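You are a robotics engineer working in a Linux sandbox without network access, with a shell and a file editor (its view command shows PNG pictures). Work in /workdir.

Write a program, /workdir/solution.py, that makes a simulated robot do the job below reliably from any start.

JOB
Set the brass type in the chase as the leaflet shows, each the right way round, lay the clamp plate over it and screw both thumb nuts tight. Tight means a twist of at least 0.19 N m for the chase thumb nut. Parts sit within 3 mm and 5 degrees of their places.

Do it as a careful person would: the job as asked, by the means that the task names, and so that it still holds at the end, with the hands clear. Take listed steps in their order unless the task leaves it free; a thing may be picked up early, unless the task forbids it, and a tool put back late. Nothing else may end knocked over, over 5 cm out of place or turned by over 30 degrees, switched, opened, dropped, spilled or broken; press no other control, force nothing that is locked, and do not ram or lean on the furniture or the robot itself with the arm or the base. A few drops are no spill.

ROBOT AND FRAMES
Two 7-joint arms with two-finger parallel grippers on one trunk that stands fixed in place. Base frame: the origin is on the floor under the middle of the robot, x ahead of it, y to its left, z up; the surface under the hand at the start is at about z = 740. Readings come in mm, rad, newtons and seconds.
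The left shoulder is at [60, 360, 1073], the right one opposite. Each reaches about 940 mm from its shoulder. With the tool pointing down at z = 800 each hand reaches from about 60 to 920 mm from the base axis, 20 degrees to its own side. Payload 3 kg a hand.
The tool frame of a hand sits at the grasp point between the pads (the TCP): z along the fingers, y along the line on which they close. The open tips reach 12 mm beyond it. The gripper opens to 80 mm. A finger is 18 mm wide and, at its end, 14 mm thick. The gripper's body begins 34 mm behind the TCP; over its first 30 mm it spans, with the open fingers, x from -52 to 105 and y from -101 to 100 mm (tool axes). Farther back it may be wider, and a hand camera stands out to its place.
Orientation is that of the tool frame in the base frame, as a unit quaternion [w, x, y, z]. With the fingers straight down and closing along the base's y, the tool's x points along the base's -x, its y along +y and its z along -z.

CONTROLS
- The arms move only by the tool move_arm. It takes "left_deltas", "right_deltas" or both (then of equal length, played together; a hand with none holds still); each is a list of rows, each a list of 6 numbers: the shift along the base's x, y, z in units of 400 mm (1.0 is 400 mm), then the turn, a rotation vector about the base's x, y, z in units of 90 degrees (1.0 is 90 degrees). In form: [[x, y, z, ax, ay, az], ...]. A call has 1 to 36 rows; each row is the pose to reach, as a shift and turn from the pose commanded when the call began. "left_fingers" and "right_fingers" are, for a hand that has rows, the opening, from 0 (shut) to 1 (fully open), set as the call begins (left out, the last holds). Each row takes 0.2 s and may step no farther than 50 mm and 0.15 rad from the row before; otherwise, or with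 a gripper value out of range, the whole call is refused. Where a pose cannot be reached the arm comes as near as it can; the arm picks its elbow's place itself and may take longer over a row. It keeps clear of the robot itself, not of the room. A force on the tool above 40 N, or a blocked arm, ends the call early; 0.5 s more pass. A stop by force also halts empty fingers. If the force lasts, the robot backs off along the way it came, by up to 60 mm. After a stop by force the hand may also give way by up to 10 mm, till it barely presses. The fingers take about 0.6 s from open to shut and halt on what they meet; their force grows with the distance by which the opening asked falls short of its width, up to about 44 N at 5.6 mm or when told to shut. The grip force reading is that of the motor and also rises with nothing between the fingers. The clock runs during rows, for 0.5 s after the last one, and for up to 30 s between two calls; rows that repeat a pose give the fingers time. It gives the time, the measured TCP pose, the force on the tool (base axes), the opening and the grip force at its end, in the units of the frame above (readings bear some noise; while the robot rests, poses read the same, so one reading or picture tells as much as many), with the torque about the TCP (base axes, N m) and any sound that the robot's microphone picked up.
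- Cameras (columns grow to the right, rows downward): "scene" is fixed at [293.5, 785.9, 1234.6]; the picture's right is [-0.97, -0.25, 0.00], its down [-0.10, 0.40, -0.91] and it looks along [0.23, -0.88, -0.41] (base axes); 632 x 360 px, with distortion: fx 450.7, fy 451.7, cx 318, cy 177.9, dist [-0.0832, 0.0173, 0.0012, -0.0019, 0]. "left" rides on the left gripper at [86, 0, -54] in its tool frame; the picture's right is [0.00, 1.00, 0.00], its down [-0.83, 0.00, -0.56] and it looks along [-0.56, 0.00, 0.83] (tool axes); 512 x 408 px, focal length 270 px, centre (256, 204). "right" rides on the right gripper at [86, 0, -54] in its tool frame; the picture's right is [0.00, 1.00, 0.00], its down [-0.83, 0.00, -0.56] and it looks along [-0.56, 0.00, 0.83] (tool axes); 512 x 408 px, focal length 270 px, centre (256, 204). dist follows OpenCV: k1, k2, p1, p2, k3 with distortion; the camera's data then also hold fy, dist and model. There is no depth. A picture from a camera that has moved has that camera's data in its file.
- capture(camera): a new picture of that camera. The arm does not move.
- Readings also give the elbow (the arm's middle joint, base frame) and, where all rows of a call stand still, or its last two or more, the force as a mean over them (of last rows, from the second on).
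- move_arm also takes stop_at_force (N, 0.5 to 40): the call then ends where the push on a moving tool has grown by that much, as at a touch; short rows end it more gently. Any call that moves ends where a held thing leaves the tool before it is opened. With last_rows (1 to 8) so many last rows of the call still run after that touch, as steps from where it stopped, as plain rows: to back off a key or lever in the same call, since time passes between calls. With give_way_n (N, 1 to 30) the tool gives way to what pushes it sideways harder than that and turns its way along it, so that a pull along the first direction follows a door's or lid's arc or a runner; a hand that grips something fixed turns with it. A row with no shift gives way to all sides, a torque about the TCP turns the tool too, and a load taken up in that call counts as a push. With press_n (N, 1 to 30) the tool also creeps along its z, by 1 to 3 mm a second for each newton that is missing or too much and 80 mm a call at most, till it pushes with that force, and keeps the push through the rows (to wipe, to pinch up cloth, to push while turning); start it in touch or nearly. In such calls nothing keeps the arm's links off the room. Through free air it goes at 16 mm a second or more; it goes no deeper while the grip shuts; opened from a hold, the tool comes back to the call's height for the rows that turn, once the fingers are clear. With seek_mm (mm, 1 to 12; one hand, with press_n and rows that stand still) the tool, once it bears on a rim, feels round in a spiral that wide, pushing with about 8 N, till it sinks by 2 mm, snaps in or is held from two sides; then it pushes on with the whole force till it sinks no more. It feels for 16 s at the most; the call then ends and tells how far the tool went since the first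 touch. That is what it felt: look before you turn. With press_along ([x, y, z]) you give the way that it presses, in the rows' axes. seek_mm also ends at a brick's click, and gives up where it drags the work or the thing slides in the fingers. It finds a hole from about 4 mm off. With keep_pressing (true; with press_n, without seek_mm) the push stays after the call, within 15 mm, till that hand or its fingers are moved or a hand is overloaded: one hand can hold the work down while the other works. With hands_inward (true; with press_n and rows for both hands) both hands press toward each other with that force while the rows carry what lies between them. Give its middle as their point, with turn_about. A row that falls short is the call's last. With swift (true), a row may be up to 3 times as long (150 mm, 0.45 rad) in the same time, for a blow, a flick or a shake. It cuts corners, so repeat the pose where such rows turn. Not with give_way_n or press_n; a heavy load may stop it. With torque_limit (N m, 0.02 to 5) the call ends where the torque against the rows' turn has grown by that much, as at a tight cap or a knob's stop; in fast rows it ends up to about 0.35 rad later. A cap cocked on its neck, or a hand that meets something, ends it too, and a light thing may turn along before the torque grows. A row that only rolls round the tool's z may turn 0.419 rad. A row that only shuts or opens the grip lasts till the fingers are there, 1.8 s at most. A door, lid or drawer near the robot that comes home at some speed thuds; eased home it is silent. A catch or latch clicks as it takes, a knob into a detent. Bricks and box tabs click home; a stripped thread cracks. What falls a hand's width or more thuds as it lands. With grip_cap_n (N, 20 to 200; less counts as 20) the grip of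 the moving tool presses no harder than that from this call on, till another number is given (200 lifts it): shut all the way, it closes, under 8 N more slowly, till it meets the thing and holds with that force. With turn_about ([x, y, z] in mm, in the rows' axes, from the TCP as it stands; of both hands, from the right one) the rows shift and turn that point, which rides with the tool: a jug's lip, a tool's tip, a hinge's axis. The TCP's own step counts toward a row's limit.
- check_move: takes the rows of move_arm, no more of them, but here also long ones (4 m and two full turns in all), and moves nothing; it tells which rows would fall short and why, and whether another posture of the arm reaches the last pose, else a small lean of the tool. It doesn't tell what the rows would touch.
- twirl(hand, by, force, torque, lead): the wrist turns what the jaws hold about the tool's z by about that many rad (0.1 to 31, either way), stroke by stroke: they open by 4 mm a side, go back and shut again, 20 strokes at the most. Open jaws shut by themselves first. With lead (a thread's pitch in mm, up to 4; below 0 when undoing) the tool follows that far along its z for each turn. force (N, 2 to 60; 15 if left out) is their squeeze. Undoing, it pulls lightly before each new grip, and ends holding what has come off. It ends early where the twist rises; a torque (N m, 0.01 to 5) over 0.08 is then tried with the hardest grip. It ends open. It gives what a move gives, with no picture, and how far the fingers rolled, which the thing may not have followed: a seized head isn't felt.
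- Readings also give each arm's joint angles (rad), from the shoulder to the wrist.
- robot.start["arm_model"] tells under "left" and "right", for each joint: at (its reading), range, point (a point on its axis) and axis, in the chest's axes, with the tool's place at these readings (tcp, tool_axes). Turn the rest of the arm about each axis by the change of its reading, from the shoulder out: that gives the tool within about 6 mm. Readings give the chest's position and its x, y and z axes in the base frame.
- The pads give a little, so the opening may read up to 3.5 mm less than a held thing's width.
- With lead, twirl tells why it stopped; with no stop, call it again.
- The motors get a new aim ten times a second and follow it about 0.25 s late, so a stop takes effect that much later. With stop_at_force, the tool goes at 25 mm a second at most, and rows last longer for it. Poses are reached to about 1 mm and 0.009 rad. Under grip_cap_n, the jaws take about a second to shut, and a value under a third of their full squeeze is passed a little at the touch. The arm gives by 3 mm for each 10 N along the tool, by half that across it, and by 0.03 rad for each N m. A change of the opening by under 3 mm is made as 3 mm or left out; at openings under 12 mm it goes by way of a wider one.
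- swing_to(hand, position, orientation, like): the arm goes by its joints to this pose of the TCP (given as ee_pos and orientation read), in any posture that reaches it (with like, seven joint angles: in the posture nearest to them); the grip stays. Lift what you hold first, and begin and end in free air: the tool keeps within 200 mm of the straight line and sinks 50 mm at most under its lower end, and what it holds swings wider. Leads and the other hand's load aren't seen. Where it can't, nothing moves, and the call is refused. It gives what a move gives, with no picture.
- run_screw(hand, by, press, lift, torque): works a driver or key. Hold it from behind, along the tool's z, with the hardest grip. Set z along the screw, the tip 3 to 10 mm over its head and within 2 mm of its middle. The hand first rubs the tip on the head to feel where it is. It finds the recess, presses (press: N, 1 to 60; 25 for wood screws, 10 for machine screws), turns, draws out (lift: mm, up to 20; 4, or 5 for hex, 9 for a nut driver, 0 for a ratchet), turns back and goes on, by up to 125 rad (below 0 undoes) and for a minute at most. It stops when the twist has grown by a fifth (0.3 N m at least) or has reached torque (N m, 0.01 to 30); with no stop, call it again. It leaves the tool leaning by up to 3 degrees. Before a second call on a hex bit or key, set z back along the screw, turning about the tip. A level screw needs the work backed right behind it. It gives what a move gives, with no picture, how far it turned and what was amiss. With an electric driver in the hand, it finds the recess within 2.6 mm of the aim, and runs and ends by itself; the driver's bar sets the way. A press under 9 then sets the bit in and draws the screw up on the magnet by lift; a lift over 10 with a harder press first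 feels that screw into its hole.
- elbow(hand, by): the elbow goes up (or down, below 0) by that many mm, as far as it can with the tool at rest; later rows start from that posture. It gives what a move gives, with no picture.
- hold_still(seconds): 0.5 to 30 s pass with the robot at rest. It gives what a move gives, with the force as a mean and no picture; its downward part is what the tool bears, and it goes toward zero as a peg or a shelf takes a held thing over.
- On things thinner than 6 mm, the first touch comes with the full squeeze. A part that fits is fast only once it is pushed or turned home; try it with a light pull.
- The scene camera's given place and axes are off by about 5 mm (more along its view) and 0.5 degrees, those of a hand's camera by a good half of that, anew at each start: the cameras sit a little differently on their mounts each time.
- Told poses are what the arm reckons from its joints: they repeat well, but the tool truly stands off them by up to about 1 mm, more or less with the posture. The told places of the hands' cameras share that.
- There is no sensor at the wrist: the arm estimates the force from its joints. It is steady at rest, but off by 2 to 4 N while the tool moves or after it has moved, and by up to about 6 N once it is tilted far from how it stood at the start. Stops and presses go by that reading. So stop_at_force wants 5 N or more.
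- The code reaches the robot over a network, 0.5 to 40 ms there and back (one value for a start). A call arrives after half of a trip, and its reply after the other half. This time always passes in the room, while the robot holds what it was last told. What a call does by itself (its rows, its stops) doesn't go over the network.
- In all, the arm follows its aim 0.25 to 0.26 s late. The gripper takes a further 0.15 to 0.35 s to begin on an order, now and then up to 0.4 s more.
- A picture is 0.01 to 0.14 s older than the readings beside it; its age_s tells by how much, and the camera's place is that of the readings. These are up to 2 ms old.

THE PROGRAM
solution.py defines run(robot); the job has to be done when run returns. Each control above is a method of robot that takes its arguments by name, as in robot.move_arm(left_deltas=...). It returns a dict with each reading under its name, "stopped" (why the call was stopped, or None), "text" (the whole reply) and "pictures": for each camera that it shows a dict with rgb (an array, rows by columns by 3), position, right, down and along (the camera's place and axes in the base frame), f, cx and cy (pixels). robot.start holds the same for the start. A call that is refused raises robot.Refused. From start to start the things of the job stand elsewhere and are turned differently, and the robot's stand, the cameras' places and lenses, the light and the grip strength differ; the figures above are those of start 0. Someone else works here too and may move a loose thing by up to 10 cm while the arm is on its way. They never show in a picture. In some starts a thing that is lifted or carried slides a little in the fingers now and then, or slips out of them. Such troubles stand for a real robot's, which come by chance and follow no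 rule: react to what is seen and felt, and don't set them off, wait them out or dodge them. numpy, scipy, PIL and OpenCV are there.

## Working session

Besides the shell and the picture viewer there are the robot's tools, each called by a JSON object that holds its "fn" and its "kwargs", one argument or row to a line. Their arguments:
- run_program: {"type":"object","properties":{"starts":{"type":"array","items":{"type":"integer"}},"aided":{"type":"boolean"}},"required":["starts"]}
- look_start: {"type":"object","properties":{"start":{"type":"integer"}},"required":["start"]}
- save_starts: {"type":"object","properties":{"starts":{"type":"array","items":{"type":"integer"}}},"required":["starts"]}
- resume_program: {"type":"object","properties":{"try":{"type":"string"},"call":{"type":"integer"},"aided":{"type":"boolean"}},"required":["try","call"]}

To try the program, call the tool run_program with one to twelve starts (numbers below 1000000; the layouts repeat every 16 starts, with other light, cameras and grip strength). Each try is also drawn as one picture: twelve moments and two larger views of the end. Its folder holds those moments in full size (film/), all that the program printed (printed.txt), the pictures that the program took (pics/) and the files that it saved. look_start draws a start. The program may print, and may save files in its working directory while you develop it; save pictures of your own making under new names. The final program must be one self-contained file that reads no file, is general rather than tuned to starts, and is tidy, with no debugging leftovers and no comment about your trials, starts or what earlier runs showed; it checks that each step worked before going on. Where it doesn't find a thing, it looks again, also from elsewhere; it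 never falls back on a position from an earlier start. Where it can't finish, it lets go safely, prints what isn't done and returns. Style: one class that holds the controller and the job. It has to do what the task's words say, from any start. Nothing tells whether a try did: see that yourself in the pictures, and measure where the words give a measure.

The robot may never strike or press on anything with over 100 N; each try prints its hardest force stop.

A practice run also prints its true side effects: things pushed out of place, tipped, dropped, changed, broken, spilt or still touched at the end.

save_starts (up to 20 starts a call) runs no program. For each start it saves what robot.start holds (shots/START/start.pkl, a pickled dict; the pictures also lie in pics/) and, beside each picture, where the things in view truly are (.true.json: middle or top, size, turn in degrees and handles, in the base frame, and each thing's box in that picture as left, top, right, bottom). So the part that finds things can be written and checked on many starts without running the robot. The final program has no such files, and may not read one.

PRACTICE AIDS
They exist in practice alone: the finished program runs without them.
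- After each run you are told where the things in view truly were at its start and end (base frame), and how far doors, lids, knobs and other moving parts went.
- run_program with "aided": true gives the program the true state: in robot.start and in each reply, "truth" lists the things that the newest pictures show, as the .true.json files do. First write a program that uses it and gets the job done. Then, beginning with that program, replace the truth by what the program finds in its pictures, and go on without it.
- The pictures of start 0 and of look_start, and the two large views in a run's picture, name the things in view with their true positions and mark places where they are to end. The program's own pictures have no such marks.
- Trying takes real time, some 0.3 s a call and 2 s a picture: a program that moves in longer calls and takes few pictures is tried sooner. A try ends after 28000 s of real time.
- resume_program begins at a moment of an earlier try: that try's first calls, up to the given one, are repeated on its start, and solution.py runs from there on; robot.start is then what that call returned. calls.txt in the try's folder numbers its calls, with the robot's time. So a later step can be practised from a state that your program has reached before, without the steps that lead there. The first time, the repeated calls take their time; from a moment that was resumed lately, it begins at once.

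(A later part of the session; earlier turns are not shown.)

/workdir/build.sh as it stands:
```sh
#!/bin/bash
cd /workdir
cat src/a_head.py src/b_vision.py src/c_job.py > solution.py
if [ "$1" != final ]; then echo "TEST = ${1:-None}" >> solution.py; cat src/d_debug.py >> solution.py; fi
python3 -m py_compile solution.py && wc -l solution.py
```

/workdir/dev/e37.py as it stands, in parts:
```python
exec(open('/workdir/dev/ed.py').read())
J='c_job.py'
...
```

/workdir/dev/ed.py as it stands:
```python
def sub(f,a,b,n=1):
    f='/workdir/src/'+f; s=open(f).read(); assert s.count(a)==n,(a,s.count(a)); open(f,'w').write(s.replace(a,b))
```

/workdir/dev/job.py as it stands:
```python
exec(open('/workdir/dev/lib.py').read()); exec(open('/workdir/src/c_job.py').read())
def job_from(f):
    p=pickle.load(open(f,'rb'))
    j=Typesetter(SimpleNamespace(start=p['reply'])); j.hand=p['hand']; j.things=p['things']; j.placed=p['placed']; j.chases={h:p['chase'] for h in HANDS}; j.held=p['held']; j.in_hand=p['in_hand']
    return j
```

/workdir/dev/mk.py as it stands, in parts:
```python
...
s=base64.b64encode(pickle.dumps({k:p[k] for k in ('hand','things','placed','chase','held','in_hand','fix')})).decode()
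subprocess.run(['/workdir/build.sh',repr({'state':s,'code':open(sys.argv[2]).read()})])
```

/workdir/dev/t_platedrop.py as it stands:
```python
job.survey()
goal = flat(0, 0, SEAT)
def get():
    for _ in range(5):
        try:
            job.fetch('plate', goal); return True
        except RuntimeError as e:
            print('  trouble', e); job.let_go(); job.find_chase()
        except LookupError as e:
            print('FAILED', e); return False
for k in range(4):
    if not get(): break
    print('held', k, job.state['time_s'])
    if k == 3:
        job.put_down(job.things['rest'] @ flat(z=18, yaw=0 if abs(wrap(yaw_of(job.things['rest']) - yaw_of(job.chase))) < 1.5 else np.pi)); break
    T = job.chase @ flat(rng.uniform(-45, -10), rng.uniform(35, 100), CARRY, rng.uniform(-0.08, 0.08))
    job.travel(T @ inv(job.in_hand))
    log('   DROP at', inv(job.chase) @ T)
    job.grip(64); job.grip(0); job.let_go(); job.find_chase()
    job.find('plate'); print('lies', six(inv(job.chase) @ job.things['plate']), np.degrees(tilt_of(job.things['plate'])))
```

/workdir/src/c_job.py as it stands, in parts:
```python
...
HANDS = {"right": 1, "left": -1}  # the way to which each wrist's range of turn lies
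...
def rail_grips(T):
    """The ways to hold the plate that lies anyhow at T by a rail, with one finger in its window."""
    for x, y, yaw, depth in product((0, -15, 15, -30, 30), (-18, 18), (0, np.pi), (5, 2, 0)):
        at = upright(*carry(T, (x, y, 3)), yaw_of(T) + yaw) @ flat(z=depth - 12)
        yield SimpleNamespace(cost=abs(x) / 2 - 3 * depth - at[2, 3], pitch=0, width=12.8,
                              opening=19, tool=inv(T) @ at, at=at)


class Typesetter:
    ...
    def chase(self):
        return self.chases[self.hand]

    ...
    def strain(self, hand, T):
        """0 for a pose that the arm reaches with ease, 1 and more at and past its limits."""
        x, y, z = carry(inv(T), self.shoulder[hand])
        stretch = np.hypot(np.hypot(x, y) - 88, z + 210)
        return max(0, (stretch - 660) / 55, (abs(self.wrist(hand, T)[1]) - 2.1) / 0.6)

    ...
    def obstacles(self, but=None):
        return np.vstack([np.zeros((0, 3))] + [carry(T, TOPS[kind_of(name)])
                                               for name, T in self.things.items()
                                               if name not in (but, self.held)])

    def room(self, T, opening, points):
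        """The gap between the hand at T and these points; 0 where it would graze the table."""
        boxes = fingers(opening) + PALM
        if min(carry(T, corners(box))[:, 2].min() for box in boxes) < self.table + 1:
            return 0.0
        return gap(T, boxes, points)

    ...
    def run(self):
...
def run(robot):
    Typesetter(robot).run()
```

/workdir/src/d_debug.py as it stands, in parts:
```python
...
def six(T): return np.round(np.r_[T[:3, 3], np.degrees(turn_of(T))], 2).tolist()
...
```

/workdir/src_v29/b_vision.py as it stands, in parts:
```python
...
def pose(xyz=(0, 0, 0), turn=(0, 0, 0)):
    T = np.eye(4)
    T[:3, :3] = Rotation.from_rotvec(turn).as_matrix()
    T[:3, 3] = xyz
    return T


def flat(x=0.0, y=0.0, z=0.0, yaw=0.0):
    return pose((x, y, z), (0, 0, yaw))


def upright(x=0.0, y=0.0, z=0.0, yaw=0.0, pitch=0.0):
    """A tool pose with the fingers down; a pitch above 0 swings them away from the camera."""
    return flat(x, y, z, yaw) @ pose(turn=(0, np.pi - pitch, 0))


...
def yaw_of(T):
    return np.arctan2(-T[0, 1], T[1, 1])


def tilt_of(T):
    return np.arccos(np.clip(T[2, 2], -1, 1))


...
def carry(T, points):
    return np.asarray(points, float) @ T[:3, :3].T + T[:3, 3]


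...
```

{"fn": "run_program", "kwargs": {
  "starts": [16,24,30,21],
  "aided": true
}}

```text
start 16: the program ran to its end; ended at 232 s after 147 calls; force stops 0; side effects: none; picture: runs/030_start16/film.png
truly, at the start (base frame, mm): sprig die middle [535.0, -47.0, 752.0], turned 94.0 degrees; letter t type middle [629.0, 252.0, 752.0], turned -142.0 degrees; letter e type middle [452.0, -150.0, 752.0], turned -65.0 degrees; letter a type middle [556.0, 36.0, 752.0], turned -107.0 degrees; tea character type middle [731.0, 218.0, 752.0], turned 114.0 degrees; clamp plate middle [760.0, -10.0, 761.0], turned -90.0 degrees; chase thumb nut middle [746.0, -208.0, 745.0], turned 60.0 degrees; chase thumb nut middle [749.0, -289.0, 745.0], turned 138.0 degrees; letter n type middle [600.0, -230.0, 752.0], turned -94.0 degrees; letter s type middle [600.0, 130.0, 752.0], turned -76.0 degrees; type chase middle [640.0, -50.0, 754.0], turned -90.0 degrees; leaflet middle [930.0, -171.0, 873.0], turned -95.0 degrees
truly, at the end (base frame, mm): sprig die middle [535.0, -47.0, 752.0], turned 94.0 degrees; letter e type middle [452.0, -150.0, 752.0], turned -65.0 degrees; letter a type middle [556.0, 36.0, 752.0], turned -107.0 degrees; tea character type middle [731.0, 218.0, 752.0], turned 114.0 degrees; clamp plate middle [702.0, -16.0, 749.0], turned -90.0 degrees; chase thumb nut middle [746.0, -208.0, 745.0], turned 60.0 degrees; chase thumb nut middle [749.0, -289.0, 745.0], turned 138.0 degrees; type chase middle [640.0, -50.0, 754.0], turned -90.0 degrees; letter s type middle [600.0, 130.0, 752.0], turned -76.0 degrees; letter n type middle [600.0, -230.0, 752.0], turned -94.0 degrees; leaflet middle [930.0, -171.0, 873.0],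 turned -95.0 degrees
held 0 106.3
lies [-26.9, 68.88, 15.32, 0.57, -12.29, 176.96] 7.955015579634504
  trouble there is no room for the fingers at the plate
  trouble the plate is not where it was
held 1 213.3
lies [-34.37, 60.2, 6.89, -0.71, -20.23, -178.39] 12.949015604771924
FAILED no hand can take the plate as it lies

start 24: the program ran to its end; ended at 257 s after 181 calls; force stops 0; side effects: none; picture: runs/030_start24/film.png
truly, at the start (base frame, mm): sprig die middle [510.0, -51.0, 752.0], turned -145.0 degrees; letter t type middle [643.0, 361.0, 752.0], turned -139.0 degrees; letter e type middle [418.0, -202.0, 752.0], turned -116.0 degrees; letter a type middle [665.0, 251.0, 752.0], turned -46.0 degrees; tea character type middle [739.0, 220.0, 752.0], turned -70.0 degrees; clamp plate middle [710.0, 90.0, 761.0], turned -90.0 degrees; chase thumb nut middle [744.0, -236.0, 745.0], turned 44.0 degrees; chase thumb nut middle [595.0, -175.0, 745.0], turned 159.0 degrees; letter s type middle [550.0, 230.0, 752.0], turned -76.0 degrees; type chase middle [590.0, 50.0, 754.0], turned -90.0 degrees; letter n type middle [550.0, -130.0, 752.0], turned -94.0 degrees; leaflet middle [941.0, 17.0, 873.0], turned -100.0 degrees
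truly, at the end (base frame, mm): sprig die middle [510.0, -51.0, 752.0], turned -145.0 degrees; letter t type middle [643.0, 361.0, 752.0], turned -139.0 degrees; letter e type middle [418.0, -202.0, 752.0], turned -116.0 degrees; letter a type middle [665.0, 251.0, 752.0], turned -46.0 degrees; tea character type middle [739.0, 220.0, 752.0], turned -70.0 degrees; clamp plate middle [710.0, 89.0, 761.0], turned -90.0 degrees; chase thumb nut middle [595.0, -175.0, 745.0], turned 159.0 degrees; type chase middle [590.0, 50.0, 754.0], turned -90.0 degrees; letter s type middle [550.0, 230.0, 752.0], turned -76.0 degrees; leaflet middle [941.0, 17.0, 873.0], turned -100.0 degrees; letter n type middle [550.0, -130.0, 752.0], turned -94.0 degrees
held 0 99.9
lies [-28.77, 50.06, 8.94, -0.93, -23.89, -174.54] 15.589001448261675
  trouble the plate slipped out of the fingers
held 1 146.5
lies [-40.22, 50.07, 8.47, 0.1, -30.22, -177.44] 19.33138731538176
  trouble the fingers missed the plate
held 2 215.9
lies [-28.06, 97.74, 18.17, 0.0, 0.0, 176.9] 1.2074182697257333e-06
held 3 249.4

start 30: the program ran to its end; ended at 108 s after 71 calls; force stops 0; side effects: none; picture: runs/030_start30/film.png
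truly, at the start (base frame, mm): sprig die middle [607.0, 93.0, 752.0], turned -150.0 degrees; letter t type middle [666.0, 308.0, 752.0], turned -166.0 degrees; letter e type middle [553.0, -331.0, 752.0], turned -155.0 degrees; letter a type middle [717.0, 209.0, 752.0], turned 138.0 degrees; tea character type middle [665.0, 229.0, 752.0], turned 121.0 degrees; clamp plate middle [810.0, 40.0, 761.0], turned -90.0 degrees; chase thumb nut middle [827.0, -177.0, 745.0], turned -37.0 degrees; chase thumb nut middle [594.0, -145.0, 745.0], turned -134.0 degrees; letter s type middle [650.0, 180.0, 752.0], turned -76.0 degrees; letter n type middle [650.0, -180.0, 752.0], turned -94.0 degrees; type chase middle [690.0, 0.0, 754.0], turned -90.0 degrees
truly, at the end (base frame, mm): sprig die middle [607.0, 93.0, 752.0], turned -150.0 degrees; letter t type middle [666.0, 308.0, 752.0], turned -166.0 degrees; letter e type middle [553.0, -331.0, 752.0], turned -155.0 degrees; letter a type middle [717.0, 209.0, 752.0], turned 138.0 degrees; tea character type middle [665.0, 229.0, 752.0], turned 121.0 degrees; clamp plate middle [753.0, 15.0, 749.0], turned -90.0 degrees; chase thumb nut middle [827.0, -177.0, 745.0], turned -37.0 degrees; chase thumb nut middle [594.0, -145.0, 745.0], turned -134.0 degrees; type chase middle [690.0, 0.0, 754.0], turned -90.0 degrees; letter s type middle [650.0, 180.0, 752.0], turned -76.0 degrees; letter n type middle [650.0, -180.0, 752.0], turned -94.0 degrees; leaflet middle [1029.0, -88.0, 873.0], turned -102.0 degrees
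held 0 92.9
lies [-14.82, 62.15, 6.28, -0.04, 20.63, 178.52] 13.183054313518767
FAILED no hand can take the plate as it lies

start 21: the program ran to its end; ended at 248 s after 164 calls; force stops 1, the hardest at 40 N; side effects: none; picture: runs/030_start21/film.png
truly, at the start (base frame, mm): sprig die middle [783.0, -159.0, 752.0], turned 15.0 degrees; letter t type middle [512.0, 333.0, 752.0], turned 8.0 degrees; letter e type middle [486.0, -116.0, 752.0], turned -14.0 degrees; letter a type middle [780.0, 281.0, 752.0], turned 160.0 degrees; tea character type middle [671.0, 456.0, 752.0], turned 24.0 degrees; clamp plate middle [810.0, 140.0, 761.0], turned -90.0 degrees; chase thumb nut middle [868.0, 20.0, 745.0], turned -129.0 degrees; chase thumb nut middle [638.0, -239.0, 745.0], turned -35.0 degrees; letter s type middle [650.0, 280.0, 752.0], turned -76.0 degrees; letter n type middle [650.0, -80.0, 752.0], turned -94.0 degrees; type chase middle [690.0, 100.0, 754.0], turned -90.0 degrees
truly, at the end (base frame, mm): sprig die middle [783.0, -159.0, 752.0], turned 15.0 degrees; letter e type middle [486.0, -116.0, 752.0], turned -14.0 degrees; tea character type middle [671.0, 456.0, 752.0], turned 24.0 degrees; clamp plate middle [809.0, 140.0, 761.0], turned -90.0 degrees; chase thumb nut middle [868.0, 20.0, 745.0], turned -129.0 degrees; chase thumb nut middle [638.0, -239.0, 745.0], turned -35.0 degrees; type chase middle [665.0, 97.0, 754.0], turned -81.0 degrees; leaflet middle [1034.0, 40.0, 873.0], turned -80.0 degrees; letter n type middle [650.0, -80.0, 752.0], turned -94.0 degrees
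held 0 89.8
lies [-23.76, 36.27, 12.15, -1.45, -17.91, -169.52] 12.057690593929909
held 1 118.2
lies [3.92, 104.88, 12.26, -3.26, -44.87, 166.5] 30.172917202083593
held 2 183.3
lies [-12.06, 75.26, 0.53, 0.0, -0.0, 178.72] 0.0
held 3 238.5
```

```bash
cd /workdir && for s in 16 30; do echo == $s; grep -v "fit view" runs/030_start$s/log.txt | sed -n '/DROP/,$p' | cut -c1-200 | head -70; done
```

```text
== 16
   DROP at [-25.3, 69.2, 42.0, -0.0, -0.0, -2.86]
[110 c67 right] let_go
[110 c67 right] release
[113 c69 right] forget plate
[113 c69 right] find_chase
[113 c69 right] look_at [639.82, -50.89, 740.32] 240
[116 c72 right] search plate
[116 c72 right] look_at [709.27, -25.59, 753.29] 240
      find_plate view22 0.96 [708.59, -24.0, 755.61, -5.91, -6.5, 87.45]
[123 c76 right] park
   c79 elbow None () (right hand out of reach, approached as far as the arm can: row 1)
[133 c80 left] pick plate {cost=19.74 plain=True width=48 opening=62.00 tool=[-46.07, 0.0, 15.04, 0.0, 165.0, 0.0] spin=[0.0, 0.0, 0.0, 0.0, 0.0, 180.0]}
   !! pick RuntimeError('there is no room for the fingers at the plate') w 62.10
[140 c85 left] let_go
[140 c85 left] release
[143 c87 left] find_chase
[143 c87 left] look_at [640.67, -50.08, 739.64] 240
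[143 c87 left] park
   c89 elbow None () (left hand out of reach, approached as far as the arm can: row 1)
[152 c92 right] forget plate
[152 c92 right] stand_up plate [709.25, -22.76, 754.4, 7.32, -6.96, -92.28]
[152 c92 right] berth plate {cost=-782.19 pitch=0 width=12.80 opening=19 tool=[-0.05, 19.1, 9.91, 170.97, -0.05, 0.64] at=[726.54, -23.55, 767.19, -124.44, 130.05, 0.0]}
      -> berth [410.04, 29.22, 744.71, 0.68, -14.17, -179.41]
[157 c95 right] take plate [726.54, -23.55, 767.19, -124.44, 130.05, 0.0] 12.80
      -> w 12.20
   c101 move_arm stopped in row 7 (right hand): the force on the tool changed by as much as was asked; the commanded pose now lies on the row's line, as far along as the tool got (stopped in row 7 (ri
[168 c101 right] release
[171 c103 right] forget plate
[171 c103 right] search plate
[171 c103 right] look_at [410.47, 29.14, 753.23] 240
      find_plate view26 0.96 [408.53, 29.96, 741.06, -0.0, 0.0, 0.01]
[174 c106 right] park
   c108 elbow None () (right hand out of reach, approached as far as the arm can: row 1)
[181 c109 left] pick plate {cost=3.50 plain=True width=48 opening=62.00 tool=[-0.0, 0.0, 13.5, 0.0, 180.0, 0.0] spin=[0.0, 0.0, 0.0, 0.0, 0.0, 0.0]}
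[187 c114 left] forget plate
      find_plate view28 0.36 [636.87, 105.13, 748.26, 5.56, -2.14, 20.0]
   !! pick RuntimeError('the plate is not where it was') w 62.10
[187 c114 left] let_go
[187 c114 left] release
[190 c116 left] find_chase
[190 c116 left] look_at [640.67, -50.08, 739.64] 240
[190 c116 left] park
   c118 elbow None () (left hand out of reach, approached as far as the arm can: row 1)
[198 c121 right] search plate
[198 c121 right] look_at [408.86, 30.74, 753.5] 240
      find_plate view30 0.97 [390.11, -67.14, 740.74, -0.0, 0.0, -1.19]
[200 c125 right] pick plate {cost=3.50 plain=True width=48 opening=62.00 tool=[0.0, -0.0, 13.5, -180.0, 0.0, 0.0] spin=[0.0, 0.0, 0.0, 0.0, 0.0, 180.0]}
[208 c130 right] take plate [389.34, -67.57, 754.17, -1.81, -179.93, -0.41] 48
      -> w 47.40
      in_hand [-0.03, -0.12, 13.66] [0.08, -0.09, 13.66, 179.86, 0.15, -0.31] w 47.40
   DROP at [-35.43, 54.21, 42.0, -0.0, -0.0, -0.51]
[220 c138 right] let_go
[220 c138 right] release
[222 c140 right] forget plate
[222 c140 right] find_chase
[222 c140 right] look_at [640.02, -50.92, 740.5] 240
[226 c143 right] search plate
[226 c143 right] look_at [693.84, -15.42, 753.49] 240
      find_plate view35 0.92 [700.59, -16.51, 747.38, 10.54, 9.8, 89.92]
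[232 c147 right] forget plate
[232 c147 right] stand_up plate [700.59, -16.51, 747.38, 10.54, 9.8, 89.92]
[232 c147 right] forget plate
   !! stand_up LookupError('no hand can take the plate as it lies') w 9.90
== 30
   DROP at [-13.86, 59.52, 42.0, -0.0, 0.0, 1.14]
[97 c62 left] let_go
[97 c62 left] release
[100 c64 left] forget plate
[100 c64 left] find_chase
[100 c64 left] look_at [689.32, -0.09, 740.14] 240
[106 c68 left] search plate
[106 c68 left] look_at [748.75, 13.43, 753.01] 240
      find_plate view21 1.00 [751.23, 14.51, 746.29, 10.32, 10.36, 89.26]
[108 c71 left] forget plate
[108 c71 left] stand_up plate [751.23, 14.51, 746.29, 10.32, 10.36, 89.26]
[108 c71 left] forget plate
   !! stand_up LookupError('no hand can take the plate as it lies') w 10.10
```

```bash
cd /workdir && for s in 24 21; do echo == $s; grep -v "fit view" runs/030_start$s/log.txt | sed -n '/DROP/,$p' | cut -c1-200 | head -90; done
```

```text
== 24
   DROP at [-27.37, 43.69, 42.0, 0.0, 0.0, 3.57]
[104 c67 left] let_go
[104 c67 left] release
[107 c69 left] forget plate
[107 c69 left] find_chase
[107 c69 left] look_at [590.26, 48.63, 740.37] 240
[110 c72 left] search plate
[110 c72 left] look_at [634.3, 75.89, 753.47] 240
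      find_plate view23 1.00 [640.58, 77.15, 749.42, 12.83, 11.84, 93.11]
[112 c75 left] forget plate
[112 c75 left] stand_up plate [640.58, 77.15, 749.42, 12.83, 11.84, 93.11]
[112 c75 left] berth plate {cost=-754.72 pitch=0 width=12.80 opening=19 tool=[30.23, 21.22, 14.56, 164.45, 0.23, -1.67] at=[622.2, 105.9, 769.72, 122.87, 131.54, -0.0]}
      -> berth [409.9, 58.66, 748.78, 1.81, 24.32, 178.18]
[118 c78 left] take plate [622.2, 105.9, 769.72, 122.87, 131.54, -0.0] 12.80
      -> w 12.20
   c83 move_arm stopped in row 8 (left hand): the held thing left the tool; the commanded pose is now the measured one (stopped in row 8 (left hand): the held thing left the tool; the commanded pose i
   !! stand_up RuntimeError('the plate slipped out of the fingers') w 0.00
[126 c83 left] let_go
[126 c83 left] release
[128 c85 left] forget plate
[128 c85 left] find_chase
[128 c85 left] look_at [590.46, 48.48, 740.47] 240
[131 c88 left] search plate
[131 c88 left] look_at [513.02, 64.46, 753.57] 240
      find_plate view25 1.00 [546.91, 73.86, 752.47, -9.55, -5.48, 127.41]
[132 c92 left] pick plate {cost=3.50 plain=True width=48 opening=62.00 tool=[-0.0, 0.0, 13.5, 0.0, 180.0, 0.0] spin=[0.0, 0.0, 0.0, 0.0, 0.0, 180.0]}
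[140 c97 left] take plate [544.57, 74.51, 765.69, 75.91, 154.46, 5.69] 48
      -> w 47.80
      in_hand [-0.15, 0.07, 14.14] [-0.17, -0.02, 14.14, -0.3, 179.92, -0.35] w 47.80
   DROP at [-39.45, 35.26, 42.0, 0.0, -0.0, 0.17]
[152 c105 left] let_go
[152 c105 left] release
[154 c107 left] forget plate
[154 c107 left] find_chase
[154 c107 left] look_at [590.59, 48.69, 740.57] 240
[158 c110 left] search plate
[158 c110 left] look_at [626.25, 88.03, 753.44] 240
      find_plate view30 1.00 [640.55, 88.73, 748.91, 15.13, 15.19, 88.9]
[160 c113 left] forget plate
[160 c113 left] stand_up plate [640.55, 88.73, 748.91, 15.13, 15.19, 88.9]
[160 c113 left] berth plate {cost=-769.70 pitch=0 width=12.80 opening=19 tool=[-0.01, 21.97, 14.32, 160.67, -0.02, 0.1] at=[624.56, 88.78, 769.7, 127.48, 127.08, -0.0]}
      -> berth [410.01, 58.34, 748.49, 0.11, -30.22, -177.43]
[166 c116 left] take plate [624.56, 88.78, 769.7, 127.48, 127.08, -0.0] 12.80
   c119 move_arm stopped in row 1 (left hand): the held thing left the tool; the commanded pose is now the measured one (stopped in row 1 (left hand): the held thing left the tool; the commanded pose 
[170 c119 left] forget plate
   !! take RuntimeError('the fingers missed the plate') w 0.00
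   !! stand_up RuntimeError('the fingers missed the plate') w 0.00
[170 c119 left] let_go
[170 c119 left] release
[172 c121 left] find_chase
[172 c121 left] look_at [590.36, 48.65, 740.44] 240
[176 c124 left] search plate
[176 c124 left] look_at [640.55, 88.73, 753.39] 240
      find_plate view32 1.00 [653.46, 88.77, 746.44, 10.14, 10.13, 89.46]
[178 c127 left] forget plate
[178 c127 left] stand_up plate [653.46, 88.77, 746.44, 10.14, 10.13, 89.46]
[178 c127 left] berth plate {cost=-765.38 pitch=0 width=12.80 opening=19 tool=[-0.0, 20.68, 14.7, 167.08, -0.0, 0.01] at=[636.58, 88.81, 765.38, 127.42, 127.14, -0.0]}
      -> berth [410.0, 58.88, 745.77, 0.01, -20.24, -178.86]
[184 c130 left] take plate [636.58, 88.81, 765.38, 127.42, 127.14, -0.0] 12.80
      -> w 12.40
   c136 move_arm stopped in row 8 (left hand): the force on the tool changed by as much as was asked; the commanded pose now lies on the row's line, as far along as the tool got (stopped in row 8 (lef
[195 c136 left] release
[198 c138 left] forget plate
[198 c138 left] search plate
[198 c138 left] look_at [410.7, 58.27, 753.39] 240
      find_plate view33 1.00 [411.24, 59.23, 740.76, -0.0, -0.0, 0.0]
[201 c142 left] pick plate {cost=3.50 plain=True width=48 opening=62.00 tool=[-0.0, 0.0, 13.5, 0.0, 180.0, 0.0] spin=[0.0, 0.0, 0.0, 0.0, 0.0, 0.0]}
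[210 c147 left] take plate [410.93, 59.1, 754.14, 0.01, -180.0, 0.16] 48
      -> w 47.80
      in_hand [0.5, 0.04, 13.89] [0.52, -0.07, 13.89, -0.15, -179.92, -0.2] w 47.80
   DROP at [-28.43, 97.15, 42.0, 0.0, -0.0, -3.15]
[222 c155 left] let_go
[222 c155 left] release
[224 c157 left] forget plate
[224 c157 left] find_chase
[224 c157 left] look_at [590.06, 48.43, 740.39] 240
[228 c160 left] search plate
[228 c160 left] look_at [687.39, 76.4, 753.44] 240
      find_plate view38 1.00 [688.07, 76.39, 758.61, 0.0, -0.0, 86.75]
[234 c165 left] pick plate {cost=0.00 plain=True width=48 opening=62.00 tool=[-0.0, 0.0, 10.0, 0.0, 180.0, 0.0] spin=[0.0, 0.0, 0.0, 0.0, 0.0, 180.0]}
[244 c170 left] take plate [687.52, 76.78, 768.5, 130.7, 123.54, 0.27] 48
      -> w 47.80
      in_hand [0.17, 0.03, 9.22] [0.22, -0.0, 9.22, 0.03, -179.66, 0.26] w 47.80
[249 c175 left] put_down [710.0, 88.5, 758.37, -0.0, -0.0, -90.06]
      in_hand [0.18, 0.03, 9.21] [0.23, 0.02, 9.21, 0.04, -179.72, 0.51] w 47.80
   c179 move_arm stopped in row 6 (left hand): the force on the tool changed by as much as was asked; the commanded pose now lies on the row's line, as far along as the tool got (stopped in row 6 (lef
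[254 c179 left] release
== 21
   DROP at [-24.0, 56.85, 42.0, 0.0, -0.0, -3.9]
[94 c61 left] let_go
[94 c61 left] release
[97 c63 left] forget plate
[97 c63 left] find_chase
[97 c63 left] look_at [689.99, 100.03, 740.43] 240
[102 c66 left] search plate
[102 c66 left] look_at [746.85, 124.26, 753.38] 240
      find_plate view21 1.00 [731.07, 122.05, 752.52, 10.55, 8.64, 97.02]
[103 c70 left] pick plate {cost=6.00 plain=True width=48 opening=80.00 tool=[-0.0, -12.0, 10.0, 0.0, 180.0, 0.0] spin=[0.0, 0.0, 0.0, 0.0, 0.0, 180.0]}
[113 c75 left] take plate [722.12, 120.76, 764.83, -112.37, -128.01, 11.39] 48
   c78 move_arm stopped in row 1 (left hand): the force on the tool passed its limit at 40 N (the readings are from after the stop); the commanded pose is now the measured one (stops so far: 1, the ha
stopped in row 1 (left hand): the force on the tool passed its limit at 40 N (the readings are from after the stop); the commanded pose is now the measured one) ()
      -> w 47.80
   c79 move_arm None (stops so far: 1, the hardest at 40 N) ()
      in_hand [7.24, -0.28, 10.45] [7.3, 0.36, 10.4, 0.94, -179.63, 0.0] w 47.80
   c81 move_arm None (stops so far: 1, the hardest at 40 N) ()
   DROP at [-11.94, 83.0, 42.0, -0.0, -0.0, 0.78]
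   c82 move_arm None (stops so far: 1, the hardest at 40 N) ()
   c83 move_arm None (stops so far: 1, the hardest at 40 N) ()
[123 c83 left] let_go
[123 c83 left] release
   c84 move_arm None (stops so far: 1, the hardest at 40 N) ()
   c85 move_arm None (stops so far: 1, the hardest at 40 N) ()
[126 c85 left] forget plate
[126 c85 left] find_chase
[126 c85 left] look_at [693.93, 99.68, 740.38] 240
   c87 move_arm None (stops so far: 1, the hardest at 40 N) ()
   c90 move_arm None (stops so far: 1, the hardest at 40 N) ()
   c91 move_arm None (stops so far: 1, the hardest at 40 N) ()
[139 c92 left] search plate
[139 c92 left] look_at [777.46, 108.62, 753.38] 240
   c94 move_arm None (stops so far: 1, the hardest at 40 N) ()
   c95 move_arm None (stops so far: 1, the hardest at 40 N) ()
      find_plate view27 0.97 [769.16, 110.9, 752.64, -23.52, -23.95, 89.24]
[148 c96 left] forget plate
[148 c96 left] stand_up plate [769.16, 110.9, 752.64, -23.52, -23.95, 89.24]
[148 c96 left] berth plate {cost=-786.28 pitch=0 width=12.80 opening=19 tool=[-0.02, -21.52, 9.05, -149.83, -0.05, -0.2] at=[783.21, 111.3, 771.28, 125.49, 129.04, -0.0]}
      -> berth [500.01, 92.51, 752.67, -0.23, -46.84, 173.76]
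   c98 move_arm None (stops so far: 1, the hardest at 40 N) ()
   c99 move_arm None (stops so far: 1, the hardest at 40 N) ()
[154 c99 left] take plate [783.21, 111.3, 771.28, 125.49, 129.04, -0.0] 12.80
   c100 move_arm None (stops so far: 1, the hardest at 40 N) ()
   c101 move_arm None (stops so far: 1, the hardest at 40 N) ()
   c102 move_arm None (stops so far: 1, the hardest at 40 N) ()
      -> w 12.80
   c103 move_arm None (stops so far: 1, the hardest at 40 N) ()
   c104 move_arm None (stops so far: 1, the hardest at 40 N) ()
   c105 move_arm stopped in row 6 (left hand): the force on the tool changed by as much as was asked; the commanded pose now lies on the row's line, as far along as the tool got (stops so far: 1, the 
stopped in row 6 (left hand): the force on the tool changed by as much as was asked; the commanded pose now lies on the row's line, as far along as the tool got) ()
[165 c105 left] release
   c106 move_arm None (stops so far: 1, the hardest at 40 N) ()
   c107 move_arm None (stops so far: 1, the hardest at 40 N) ()
[168 c107 left] forget plate
[168 c107 left] search plate
[168 c107 left] look_at [500.22, 92.82, 753.38] 240
   c109 move_arm None (stops so far: 1, the hardest at 40 N) ()
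      find_plate view28 1.00 [499.98, 92.01, 740.83, 0.0, 0.0, -0.42]
[171 c111 left] pick plate {cost=3.50 plain=True width=48 opening=62.00 tool=[-0.0, 0.0, 13.5, 0.0, 180.0, 0.0] spin=[0.0, 0.0, 0.0, 0.0, 0.0, 0.0]}
   c112 move_arm None (stops so far: 1, the hardest at 40 N) ()
   c113 move_arm None (stops so far: 1, the hardest at 40 N) ()
   c115 move_arm None (stops so far: 1, the hardest at 40 N) ()
[177 c116 left] take plate [499.58, 92.4, 754.04, -0.65, -180.0, 0.43] 48
   c117 move_arm None (stops so far: 1, the hardest at 40 N) ()
   c118 move_arm None (stops so far: 1, the hardest at 40 N) ()
   c119 move_arm None (stops so far: 1, the hardest at 40 N) ()
      -> w 47.60
   c120 move_arm None (stops so far: 1, the hardest at 40 N) ()
      in_hand [-0.06, -0.21, 13.47] [-0.07, 0.28, 13.47, -0.01, 179.96, -0.47] w 47.60
   c122 move_arm None (stops so far: 1, the hardest at 40 N) ()
   DROP at [-11.19, 75.18, 42.0, -0.0, -0.0, -1.33]
   c123 move_arm None (stops so far: 1, the hardest at 40 N) ()
   c124 move_arm None (stops so far: 1, the hardest at 40 N) ()
[189 c124 left] let_go
[189 c124 left] release
   c125 move_arm None (stops so far: 1, the hardest at 40 N) ()
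   c126 move_arm None (stops so far: 1, the hardest at 40 N) ()
[192 c126 left] forget plate
[192 c126 left] find_chase
[192 c126 left] look_at [665.04, 97.73, 740.38] 240
   c128 move_arm None (stops so far: 1, the hardest at 40 N) ()
[196 c129 left] search plate
[196 c129 left] look_at [737.51, 121.03, 753.32] 240
   c131 move_arm None (stops so far: 1, the hardest at 40 N) ()
   c132 move_arm None (stops so far: 1, the hardest at 40 N) ()
      find_plate view33 1.00 [737.65, 121.49, 740.85, -0.0, -0.0, 98.03]
[202 c133 left] forget plate
[202 c133 left] stand_up plate [737.65, 121.49, 740.85, -0.0, -0.0, 98.03]
[202 c133 left] berth plate {cost=-752.35 pitch=0 width=12.80 opening=19 tool=[15.0, -18.0, 13.0, -180.0, -0.0, 0.0] at=[753.37, 138.86, 753.85, 118.05, 135.88, -0.0]}
      -> berth None
```

```bash
cd /workdir && python3 - <<'E'
exec(open('/workdir/dev/ed.py').read())
sub('c_job.py','''    for x, y, yaw, depth in product((0, -15, 15, -30, 30), (-18, 18), (0, np.pi), (5, 2, 0)):
        at = upright(*carry(T, (x, y, 3)), yaw_of(T) + yaw) @ flat(z=depth - 12)
        yield SimpleNamespace(cost=abs(x) / 2 - 3 * depth - at[2, 3], pitch=0, width=12.8,
                              opening=19, tool=inv(T) @ at, at=at)
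''','''    for x, y, yaw, depth, roll in product((0, -20, 20, -40, 40), (-18, 18), (0, np.pi), (5, 3, 1.5, 0),
                                          np.linspace(0, -np.arcsin(T[2, 1]), 4)):
        tool = pose((x, y, 3), (roll, 0, 0)) @ upright(yaw=yaw) @ flat(z=depth - 12)
        yield SimpleNamespace(cost=abs(x) / 4 + 30 * abs(roll) - 4 * depth, pitch=0, width=12.8,
                              opening=18.5, tool=tool, at=T @ tool)
''')
E
python3 - <<'E'
exec(open('/workdir/dev/job.py').read())
import glob,re
f=sorted(glob.glob(f'/workdir/runs/029_start16/v*.pkl'))[-1]
cases=[[-26.9, 68.88, 15.32, 0.57, -12.29, 176.96],[-34.37, 60.2, 6.89, -0.71, -20.23, -178.39],[-28.77, 50.06, 8.94, -0.93, -23.89, -174.54],[-40.22, 50.07, 8.47, 0.1, -30.22, -177.44],[-14.82, 62.15, 6.28, -0.04, 20.63, 178.52],[-23.76, 36.27, 12.15, -1.45, -17.91, -169.52],[3.92, 104.88, 12.26, -3.26, -44.87, 166.5],[-29,70,9.5,25,0,0],[-20,64,6,-13,0,0],[-20,55,7.5,-16,0,0]]
for c in cases:
    j=job_from(f); del j.things['plate']; pts=j.obstacles(); T=j.chase@pose(c[:3],np.radians(c[3:]))
    ch=sorted([(g.cost+8*j.strain(h,g.at),h,g) for g in rail_grips(T) for h in HANDS if j.strain(h,g.at)<1],key=lambda c:c[0])
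    print(c, round(np.degrees(tilt_of(T)),1))
    n=0
    for cost,h,g in ch:
        j.hand=h; r=j.room(g.at,g.opening,pts)
        if r>1.5:
            print('    ',h,round(cost,1),six(g.tool),round(r,1)); n+=1
            if n==2: break
E
```

```text
[-26.9, 68.88, 15.32, 0.57, -12.29, 176.96] 8.0
     right -20.0 [ -0. -18.  10.   0. 180.   0.] 9.0
     left -19.3 [   0.  -18.   10. -180.    0.    0.] 9.0
[-34.37, 60.2, 6.89, -0.71, -20.23, -178.39] 12.9
     right -4.0 [ -0.   18.   13.5   0.  180.    0. ] 2.8
     left -1.5 [   0.    18.    13.5 -180.     0.     0. ] 2.8
[-28.77, 50.06, 8.94, -0.93, -23.89, -174.54] 15.6
     right -4.3 [ -0.   18.   13.5   0.  180.    0. ] 1.8
     left -1.1 [   0.    18.    13.5 -180.     0.     0. ] 1.8
[-40.22, 50.07, 8.47, 0.1, -30.22, -177.44] 19.3
     right -7.4 [ -0.    19.01  11.94  -0.   179.72 -10.12] 1.6
     left -6.0 [  0.    19.01  11.94 173.56  -0.    -0.  ] 1.6
[-14.82, 62.15, 6.28, -0.04, 20.63, 178.52] 13.2
     right -10.8 [ -0.  18.  12.   0. 180.   0.] 1.5
     left -5.9 [   0.   18.   12. -180.    0.    0.] 1.5
[-23.76, 36.27, 12.15, -1.45, -17.91, -169.52] 12.1
     right -3.4 [ -0.  -18.   13.5   0.  180.    0. ] 1.8
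     left -0.2 [   0.   -18.    13.5 -180.     0.     0. ] 1.8
[3.92, 104.88, 12.26, -3.26, -44.87, 166.5] 30.2
     right -9.5 [ -0.   -20.41   9.57   0.   177.23  31.44] 3.5
     right -4.1 [ 20.   -20.41   9.57   0.   177.23  31.44] 6.7
[-29, 70, 9.5, 25, 0, 0] 25.0
     right -11.3 [  0.    20.01   9.71 163.33  -0.    -0.  ] 8.0
     left -11.1 [ -0.    20.01   9.71  -0.   178.1  -26.09] 8.0
[-20, 64, 6, -13, 0, 0] 13.0
     right -10.3 [   0.  -18.   12. -180.    0.    0.] 2.2
     right -6.5 [  20.  -18.   12. -180.    0.    0.] 2.2
[-20, 55, 7.5, -16, 0, 0] 16.0
     right -9.9 [   0.  -18.   12. -180.    0.    0.] 1.6
     right -6.1 [  20.  -18.   12. -180.    0.    0.] 1.6
```

```bash
cd /workdir && python3 - <<'E'
import subprocess
subprocess.run(['/workdir/build.sh',repr({'script':open('/workdir/dev/t_platedrop.py').read()})])
E
```

```text
1648 solution.py
```

{"fn": "run_program", "kwargs": {
  "starts": [16,24,30,2,7],
  "aided": true
}}

```text
start 16: the program ran to its end; ended at 319 s after 196 calls; force stops 0; side effects: none; picture: runs/031_start16/film.png
truly, at the start (base frame, mm): sprig die middle [535.0, -47.0, 752.0], turned 94.0 degrees; letter t type middle [629.0, 252.0, 752.0], turned -142.0 degrees; letter e type middle [452.0, -150.0, 752.0], turned -65.0 degrees; letter a type middle [556.0, 36.0, 752.0], turned -107.0 degrees; tea character type middle [731.0, 218.0, 752.0], turned 114.0 degrees; clamp plate middle [760.0, -10.0, 761.0], turned -90.0 degrees; chase thumb nut middle [746.0, -208.0, 745.0], turned 60.0 degrees; chase thumb nut middle [749.0, -289.0, 745.0], turned 138.0 degrees; letter n type middle [600.0, -230.0, 752.0], turned -94.0 degrees; letter s type middle [600.0, 130.0, 752.0],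 turned -76.0 degrees; type chase middle [640.0, -50.0, 754.0], turned -90.0 degrees; leaflet middle [930.0, -171.0, 873.0], turned -95.0 degrees
truly, at the end (base frame, mm): sprig die middle [535.0, -47.0, 752.0], turned 94.0 degrees; letter e type middle [452.0, -150.0, 752.0], turned -65.0 degrees; letter a type middle [556.0, 36.0, 752.0], turned -107.0 degrees; clamp plate middle [760.0, -12.0, 761.0], turned 90.0 degrees; chase thumb nut middle [746.0, -208.0, 745.0], turned 60.0 degrees; chase thumb nut middle [749.0, -289.0, 745.0], turned 138.0 degrees; type chase middle [643.0, -50.0, 754.0], turned -89.0 degrees; leaflet middle [930.0, -171.0, 873.0], turned -95.0 degrees; letter n type middle [600.0, -230.0, 752.0], turned -94.0 degrees
held 0 105.7
lies [-23.97, 70.08, 9.55, 0.06, -35.75, 176.36] 22.921111823232206
held 1 175.7
lies [-33.77, 53.49, 7.83, -0.33, -25.19, -178.09] 16.102534795312707
held 2 242.7
lies [-10.15, 49.12, 8.9, 0.13, 28.88, 177.09] 18.52658783884167
held 3 309.8

start 24: the program ran to its end; ended at 240 s after 167 calls; force stops 0; side effects: none; picture: runs/031_start24/film.png
truly, at the start (base frame, mm): sprig die middle [510.0, -51.0, 752.0], turned -145.0 degrees; letter t type middle [643.0, 361.0, 752.0], turned -139.0 degrees; letter e type middle [418.0, -202.0, 752.0], turned -116.0 degrees; letter a type middle [665.0, 251.0, 752.0], turned -46.0 degrees; tea character type middle [739.0, 220.0, 752.0], turned -70.0 degrees; clamp plate middle [710.0, 90.0, 761.0], turned -90.0 degrees; chase thumb nut middle [744.0, -236.0, 745.0], turned 44.0 degrees; chase thumb nut middle [595.0, -175.0, 745.0], turned 159.0 degrees; letter s type middle [550.0, 230.0, 752.0], turned -76.0 degrees;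 type chase middle [590.0, 50.0, 754.0], turned -90.0 degrees; letter n type middle [550.0, -130.0, 752.0], turned -94.0 degrees; leaflet middle [941.0, 17.0, 873.0], turned -100.0 degrees
truly, at the end (base frame, mm): sprig die middle [510.0, -51.0, 752.0], turned -145.0 degrees; letter t type middle [643.0, 361.0, 752.0], turned -139.0 degrees; letter e type middle [418.0, -202.0, 752.0], turned -116.0 degrees; letter a type middle [665.0, 251.0, 752.0], turned -46.0 degrees; tea character type middle [739.0, 220.0, 752.0], turned -70.0 degrees; clamp plate middle [710.0, 89.0, 761.0], turned -90.0 degrees; chase thumb nut middle [595.0, -175.0, 745.0], turned 159.0 degrees; type chase middle [590.0, 50.0, 754.0], turned -90.0 degrees; letter s type middle [550.0, 230.0, 752.0], turned -76.0 degrees; leaflet middle [941.0, 17.0, 873.0], turned -100.0 degrees; letter n type middle [550.0, -130.0, 752.0], turned -94.0 degrees
held 0 99.3
lies [-28.51, 53.29, 7.67, -0.03, 26.9, 177.96] 17.191495312135736
  trouble the plate slipped out of the fingers
held 1 148.1
lies [-39.93, 54.5, 7.29, -0.09, 25.9, 178.12] 16.545303779512786
held 2 198.2
lies [-28.33, 98.04, 18.3, -0.0, 0.0, 177.36] 1.2074182697257333e-06
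held 3 232.4

start 30: the program crashed; ended at 220 s after 140 calls; force stops 0; side effects: gs clamp is still touched; picture: runs/031_start30/film.png
truly, at the start (base frame, mm): sprig die middle [607.0, 93.0, 752.0], turned -150.0 degrees; letter t type middle [666.0, 308.0, 752.0], turned -166.0 degrees; letter e type middle [553.0, -331.0, 752.0], turned -155.0 degrees; letter a type middle [717.0, 209.0, 752.0], turned 138.0 degrees; tea character type middle [665.0, 229.0, 752.0], turned 121.0 degrees; clamp plate middle [810.0, 40.0, 761.0], turned -90.0 degrees; chase thumb nut middle [827.0, -177.0, 745.0], turned -37.0 degrees; chase thumb nut middle [594.0, -145.0, 745.0], turned -134.0 degrees; letter s type middle [650.0, 180.0, 752.0], turned -76.0 degrees; letter n type middle [650.0, -180.0, 752.0], turned -94.0 degrees; type chase middle [690.0, 0.0, 754.0], turned -90.0 degrees
truly, at the end (base frame, mm): sprig die middle [607.0, 93.0, 752.0], turned -150.0 degrees; letter e type middle [553.0, -331.0, 752.0], turned -155.0 degrees; letter a type middle [717.0, 209.0, 752.0], turned 138.0 degrees; tea character type middle [665.0, 229.0, 752.0], turned 121.0 degrees; clamp plate middle [759.0, 33.0, 785.0], turned -92.0 degrees; chase thumb nut middle [827.0, -177.0, 745.0], turned -37.0 degrees; chase thumb nut middle [594.0, -145.0, 745.0], turned -134.0 degrees; type chase middle [690.0, 0.0, 754.0], turned -90.0 degrees; letter s type middle [650.0, 180.0, 752.0], turned -76.0 degrees; letter n type middle [650.0, -180.0, 752.0], turned -94.0 degrees; leaflet middle [1029.0, -88.0, 873.0], turned -102.0 degrees
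held 0 92.6
lies [-14.48, 60.42, 6.58, -0.07, -21.44, -178.3] 13.713437505706123
held 1 149.6
lies [-16.22, 52.81, 7.79, -0.05, 27.8, 177.81] 17.773300485191413
held 2 216.8
Traceback (most recent call last):
  File "solution.py", line 1644, in run
    if TEST and 'script' in TEST: return exec(open_script(), {**globals(), 'job': spy.job, 'rng': spy.rng})
                                         ~~~~^^^^^^^^^^^^^^^^^^^^^^^^^^^^^^^^^^^^^^^^^^^^^^^^^^^^^^^^^^^^^^
  File "<string>", line 17, in <module>
  File "solution.py", line 1584, in _travel2
    try: _travel(self, goal)
         ~~~~~~~^^^^^^^^^^^^
  File "solution.py", line 849, in travel
    self.move(*self.safe_way(self.tool, goal), step=30.0 if self.held else 45.0)
    ~~~~~~~~~^^^^^^^^^^^^^^^^^^^^^^^^^^^^^^^^^^^^^^^^^^^^^^^^^^^^^^^^^^^^^^^^^^^
  File "solution.py", line 783, in move
    raise RuntimeError(f"the {self.hand} arm fell short")
RuntimeError: the right arm fell short

start 2: the program ran to its end; ended at 296 s after 189 calls; force stops 1, the hardest at 40 N; side effects: none; picture: runs/031_start2/film.png
truly, at the start (base frame, mm): sprig die middle [501.0, 111.0, 752.0], turned 163.0 degrees; letter t type middle [415.0, 164.0, 752.0], turned 104.0 degrees; letter e type middle [446.0, -140.0, 752.0], turned -99.0 degrees; letter a type middle [671.0, 210.0, 752.0], turned -150.0 degrees; tea character type middle [587.0, 358.0, 752.0], turned -34.0 degrees; clamp plate middle [710.0, 40.0, 761.0], turned -90.0 degrees; chase thumb nut middle [651.0, -157.0, 745.0], turned 82.0 degrees; chase thumb nut middle [697.0, -233.0, 745.0], turned -80.0 degrees; letter s type middle [550.0, 180.0, 752.0], turned -76.0 degrees; letter n type middle [550.0, -180.0, 752.0], turned -94.0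 degrees; type chase middle [590.0, 0.0, 754.0], turned -90.0 degrees
truly, at the end (base frame, mm): sprig die middle [501.0, 111.0, 752.0], turned 163.0 degrees; letter t type middle [415.0, 164.0, 752.0], turned 104.0 degrees; letter e type middle [446.0, -140.0, 752.0], turned -99.0 degrees; letter a type middle [671.0, 210.0, 752.0], turned -150.0 degrees; tea character type middle [587.0, 358.0, 752.0], turned -34.0 degrees; clamp plate middle [711.0, 41.0, 761.0], turned 90.0 degrees; chase thumb nut middle [651.0, -157.0, 745.0], turned 82.0 degrees; chase thumb nut middle [697.0, -233.0, 745.0], turned -80.0 degrees; type chase middle [590.0, 0.0, 754.0], turned -90.0 degrees; leaflet middle [872.0, 56.0, 873.0], turned -90.0 degrees; letter s type middle [550.0, 180.0, 752.0], turned -76.0 degrees; letter n type middle [550.0, -180.0, 752.0], turned -94.0 degrees
held 0 99.9
lies [-20.32, 73.51, 10.99, 0.16, 38.74, -175.76] 24.863733837662306
held 1 161.3
lies [-26.17, 63.55, 6.35, -0.63, -19.34, -177.89] 12.41246603795563
held 2 226.8
lies [-19.36, 69.96, 9.77, 0.14, -35.56, 176.43] 22.793417110788674
held 3 286.2

start 7: the program ran to its end; ended at 276 s after 186 calls; force stops 0; side effects: none; picture: runs/031_start7/film.png
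truly, at the start (base frame, mm): sprig die middle [706.0, -135.0, 752.0], turned -15.0 degrees; letter t type middle [467.0, 211.0, 752.0], turned -19.0 degrees; letter e type middle [605.0, -100.0, 752.0], turned 17.0 degrees; letter a type middle [618.0, 201.0, 752.0], turned 61.0 degrees; tea character type middle [577.0, 319.0, 752.0], turned 167.0 degrees; clamp plate middle [710.0, 90.0, 761.0], turned -90.0 degrees; chase thumb nut middle [719.0, -50.0, 745.0], turned 132.0 degrees; chase thumb nut middle [634.0, -202.0, 745.0], turned 82.0 degrees; letter s type middle [550.0, 230.0, 752.0], turned -76.0 degrees; letter n type middle [550.0, -130.0, 752.0], turned -94.0 degrees; type chase middle [590.0, 50.0, 754.0], turned -90.0 degrees; leaflet middle [902.0, 110.0, 873.0], turned -84.0 degrees
truly, at the end (base frame, mm): sprig die middle [706.0, -135.0, 752.0], turned -15.0 degrees; letter t type middle [467.0, 211.0, 752.0], turned -19.0 degrees; letter e type middle [605.0, -100.0, 752.0], turned 17.0 degrees; clamp plate middle [710.0, 90.0, 761.0], turned -90.0 degrees; chase thumb nut middle [719.0, -50.0, 745.0], turned 132.0 degrees; chase thumb nut middle [634.0, -202.0, 745.0], turned 82.0 degrees; type chase middle [590.0, 50.0, 754.0], turned -90.0 degrees; leaflet middle [902.0, 110.0, 873.0], turned -84.0 degrees; letter n type middle [550.0, -130.0, 752.0], turned -94.0 degrees
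held 0 99.8
lies [-21.58, 70.09, 10.06, -0.25, 36.9, -176.02] 23.67738433077229
held 1 156.8
lies [-16.19, 70.89, 10.17, -0.21, 36.89, -175.27] 23.770745318159044
held 2 215.6
lies [-20.07, 55.03, 7.55, -0.05, -25.44, -178.15] 16.255406470049007
held 3 266.5
```

```bash
cd /workdir; cp -r src src_v31; grep -v "fit view" runs/031_start2/log.txt | grep -n -B8 -A8 -m1 "passed its limit" | cut -c1-220; echo ======; grep -v "fit view" runs/031_start24/log.txt | grep -B8 -A22 -m1 "left the tool" | cut -c1-220
```

```text
39-[110 c72 left] look_at [675.56, 18.99, 752.73] 240
40-      find_plate view23 1.00 [664.45, 20.27, 750.72, -19.57, -19.44, 88.59]
41-[116 c76 left] forget plate
42-[116 c76 left] stand_up plate [664.45, 20.27, 750.72, -19.57, -19.44, 88.59]
43-[116 c76 left] berth plate {cost=-15.66 pitch=0 width=12.80 opening=18.50 tool=[0.0, -19.01, 9.93, -171.71, 0.0, 0.0] at=[677.52, 20.33, 767.72, 118.21, 118.47, 17.15]}
44-      -> berth [410.0, 0.72, 743.19, -0.0, 13.01, -179.53]
45-[124 c79 left] take plate [677.52, 20.33, 767.72, 118.21, 118.47, 17.15] 12.80
46-      -> w 12.20
47:   c85 move_arm stopped in row 6 (left hand): the force on the tool passed its limit at 40 N (the readings are from after the stop); the commanded pose is now the measured one (stops so far: 1, the hardest at 40 N
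48-stopped in row 6 (left hand): the force on the tool passed its limit at 40 N (the readings are from after the stop); the commanded pose is now the measured one) ()
49-[135 c85 left] release
50-   c86 move_arm None (stops so far: 1, the hardest at 40 N) ()
51-   c87 move_arm None (stops so far: 1, the hardest at 40 N) ()
52-[138 c87 left] forget plate
53-[138 c87 left] search plate
54-[138 c87 left] look_at [410.56, 0.49, 752.73] 240
55-   c89 move_arm None (stops so far: 1, the hardest at 40 N) ()
======
[110 c72 left] look_at [634.1, 76.17, 753.27] 240
      find_plate view23 1.00 [643.94, 77.21, 747.95, 13.49, 13.49, 89.15]
[112 c75 left] forget plate
[112 c75 left] stand_up plate [643.94, 77.21, 747.95, 13.49, 13.49, 89.15]
[112 c75 left] berth plate {cost=-6.00 pitch=0 width=12.80 opening=18.50 tool=[0.0, 18.0, 13.5, -180.0, 0.0, 0.0] at=[630.73, 77.24, 766.16, -118.15, -117.91, 17.84]}
      -> berth [410.0, 60.0, 740.27, -0.0, -0.0, -180.0]
[118 c78 left] take plate [630.73, 77.24, 766.16, -118.15, -117.91, 17.84] 12.80
      -> w 11.90
   c83 move_arm stopped in row 4 (left hand): the held thing left the tool; the commanded pose is now the measured one (stopped in row 4 (left hand): the held thing left the tool; the commanded pose is now the measured o
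   !! stand_up RuntimeError('the plate slipped out of the fingers') w 0.00
[125 c83 left] let_go
[125 c83 left] release
[127 c85 left] forget plate
[127 c85 left] find_chase
[127 c85 left] look_at [590.59, 48.8, 740.27] 240
[131 c88 left] search plate
[131 c88 left] look_at [608.3, 76.02, 753.3] 240
      find_plate view25 1.00 [630.33, 77.58, 751.69, 9.34, 8.7, 93.39]
[132 c92 left] pick plate {cost=9.50 plain=True width=48 opening=80.00 tool=[-0.0, -12.0, 13.5, 0.0, 180.0, 0.0] spin=[0.0, 0.0, 0.0, 0.0, 0.0, 180.0]}
[141 c97 left] take plate [621.2, 77.04, 767.5, -116.84, -124.75, 11.99] 48
      -> w 47.80
      in_hand [-0.88, 0.04, 12.88] [-0.87, -0.05, 12.88, -0.1, -179.95, -0.12] w 47.80
   DROP at [-39.45, 35.26, 42.0, -0.0, -0.0, 0.17]
[153 c105 left] let_go
[153 c105 left] release
[156 c107 left] forget plate
[156 c107 left] find_chase
[156 c107 left] look_at [590.5, 48.6, 740.3] 240
[159 c110 left] search plate
[159 c110 left] look_at [625.53, 88.16, 753.39] 240
      find_plate view30 1.00 [644.32, 88.41, 747.69, 12.93, 13.05, 89.42]
```

```bash
cd /workdir && ./build.sh "{'drop':['plate'],'p':1.0,'each':1,'seed':0}"
```

```text
1648 solution.py
```

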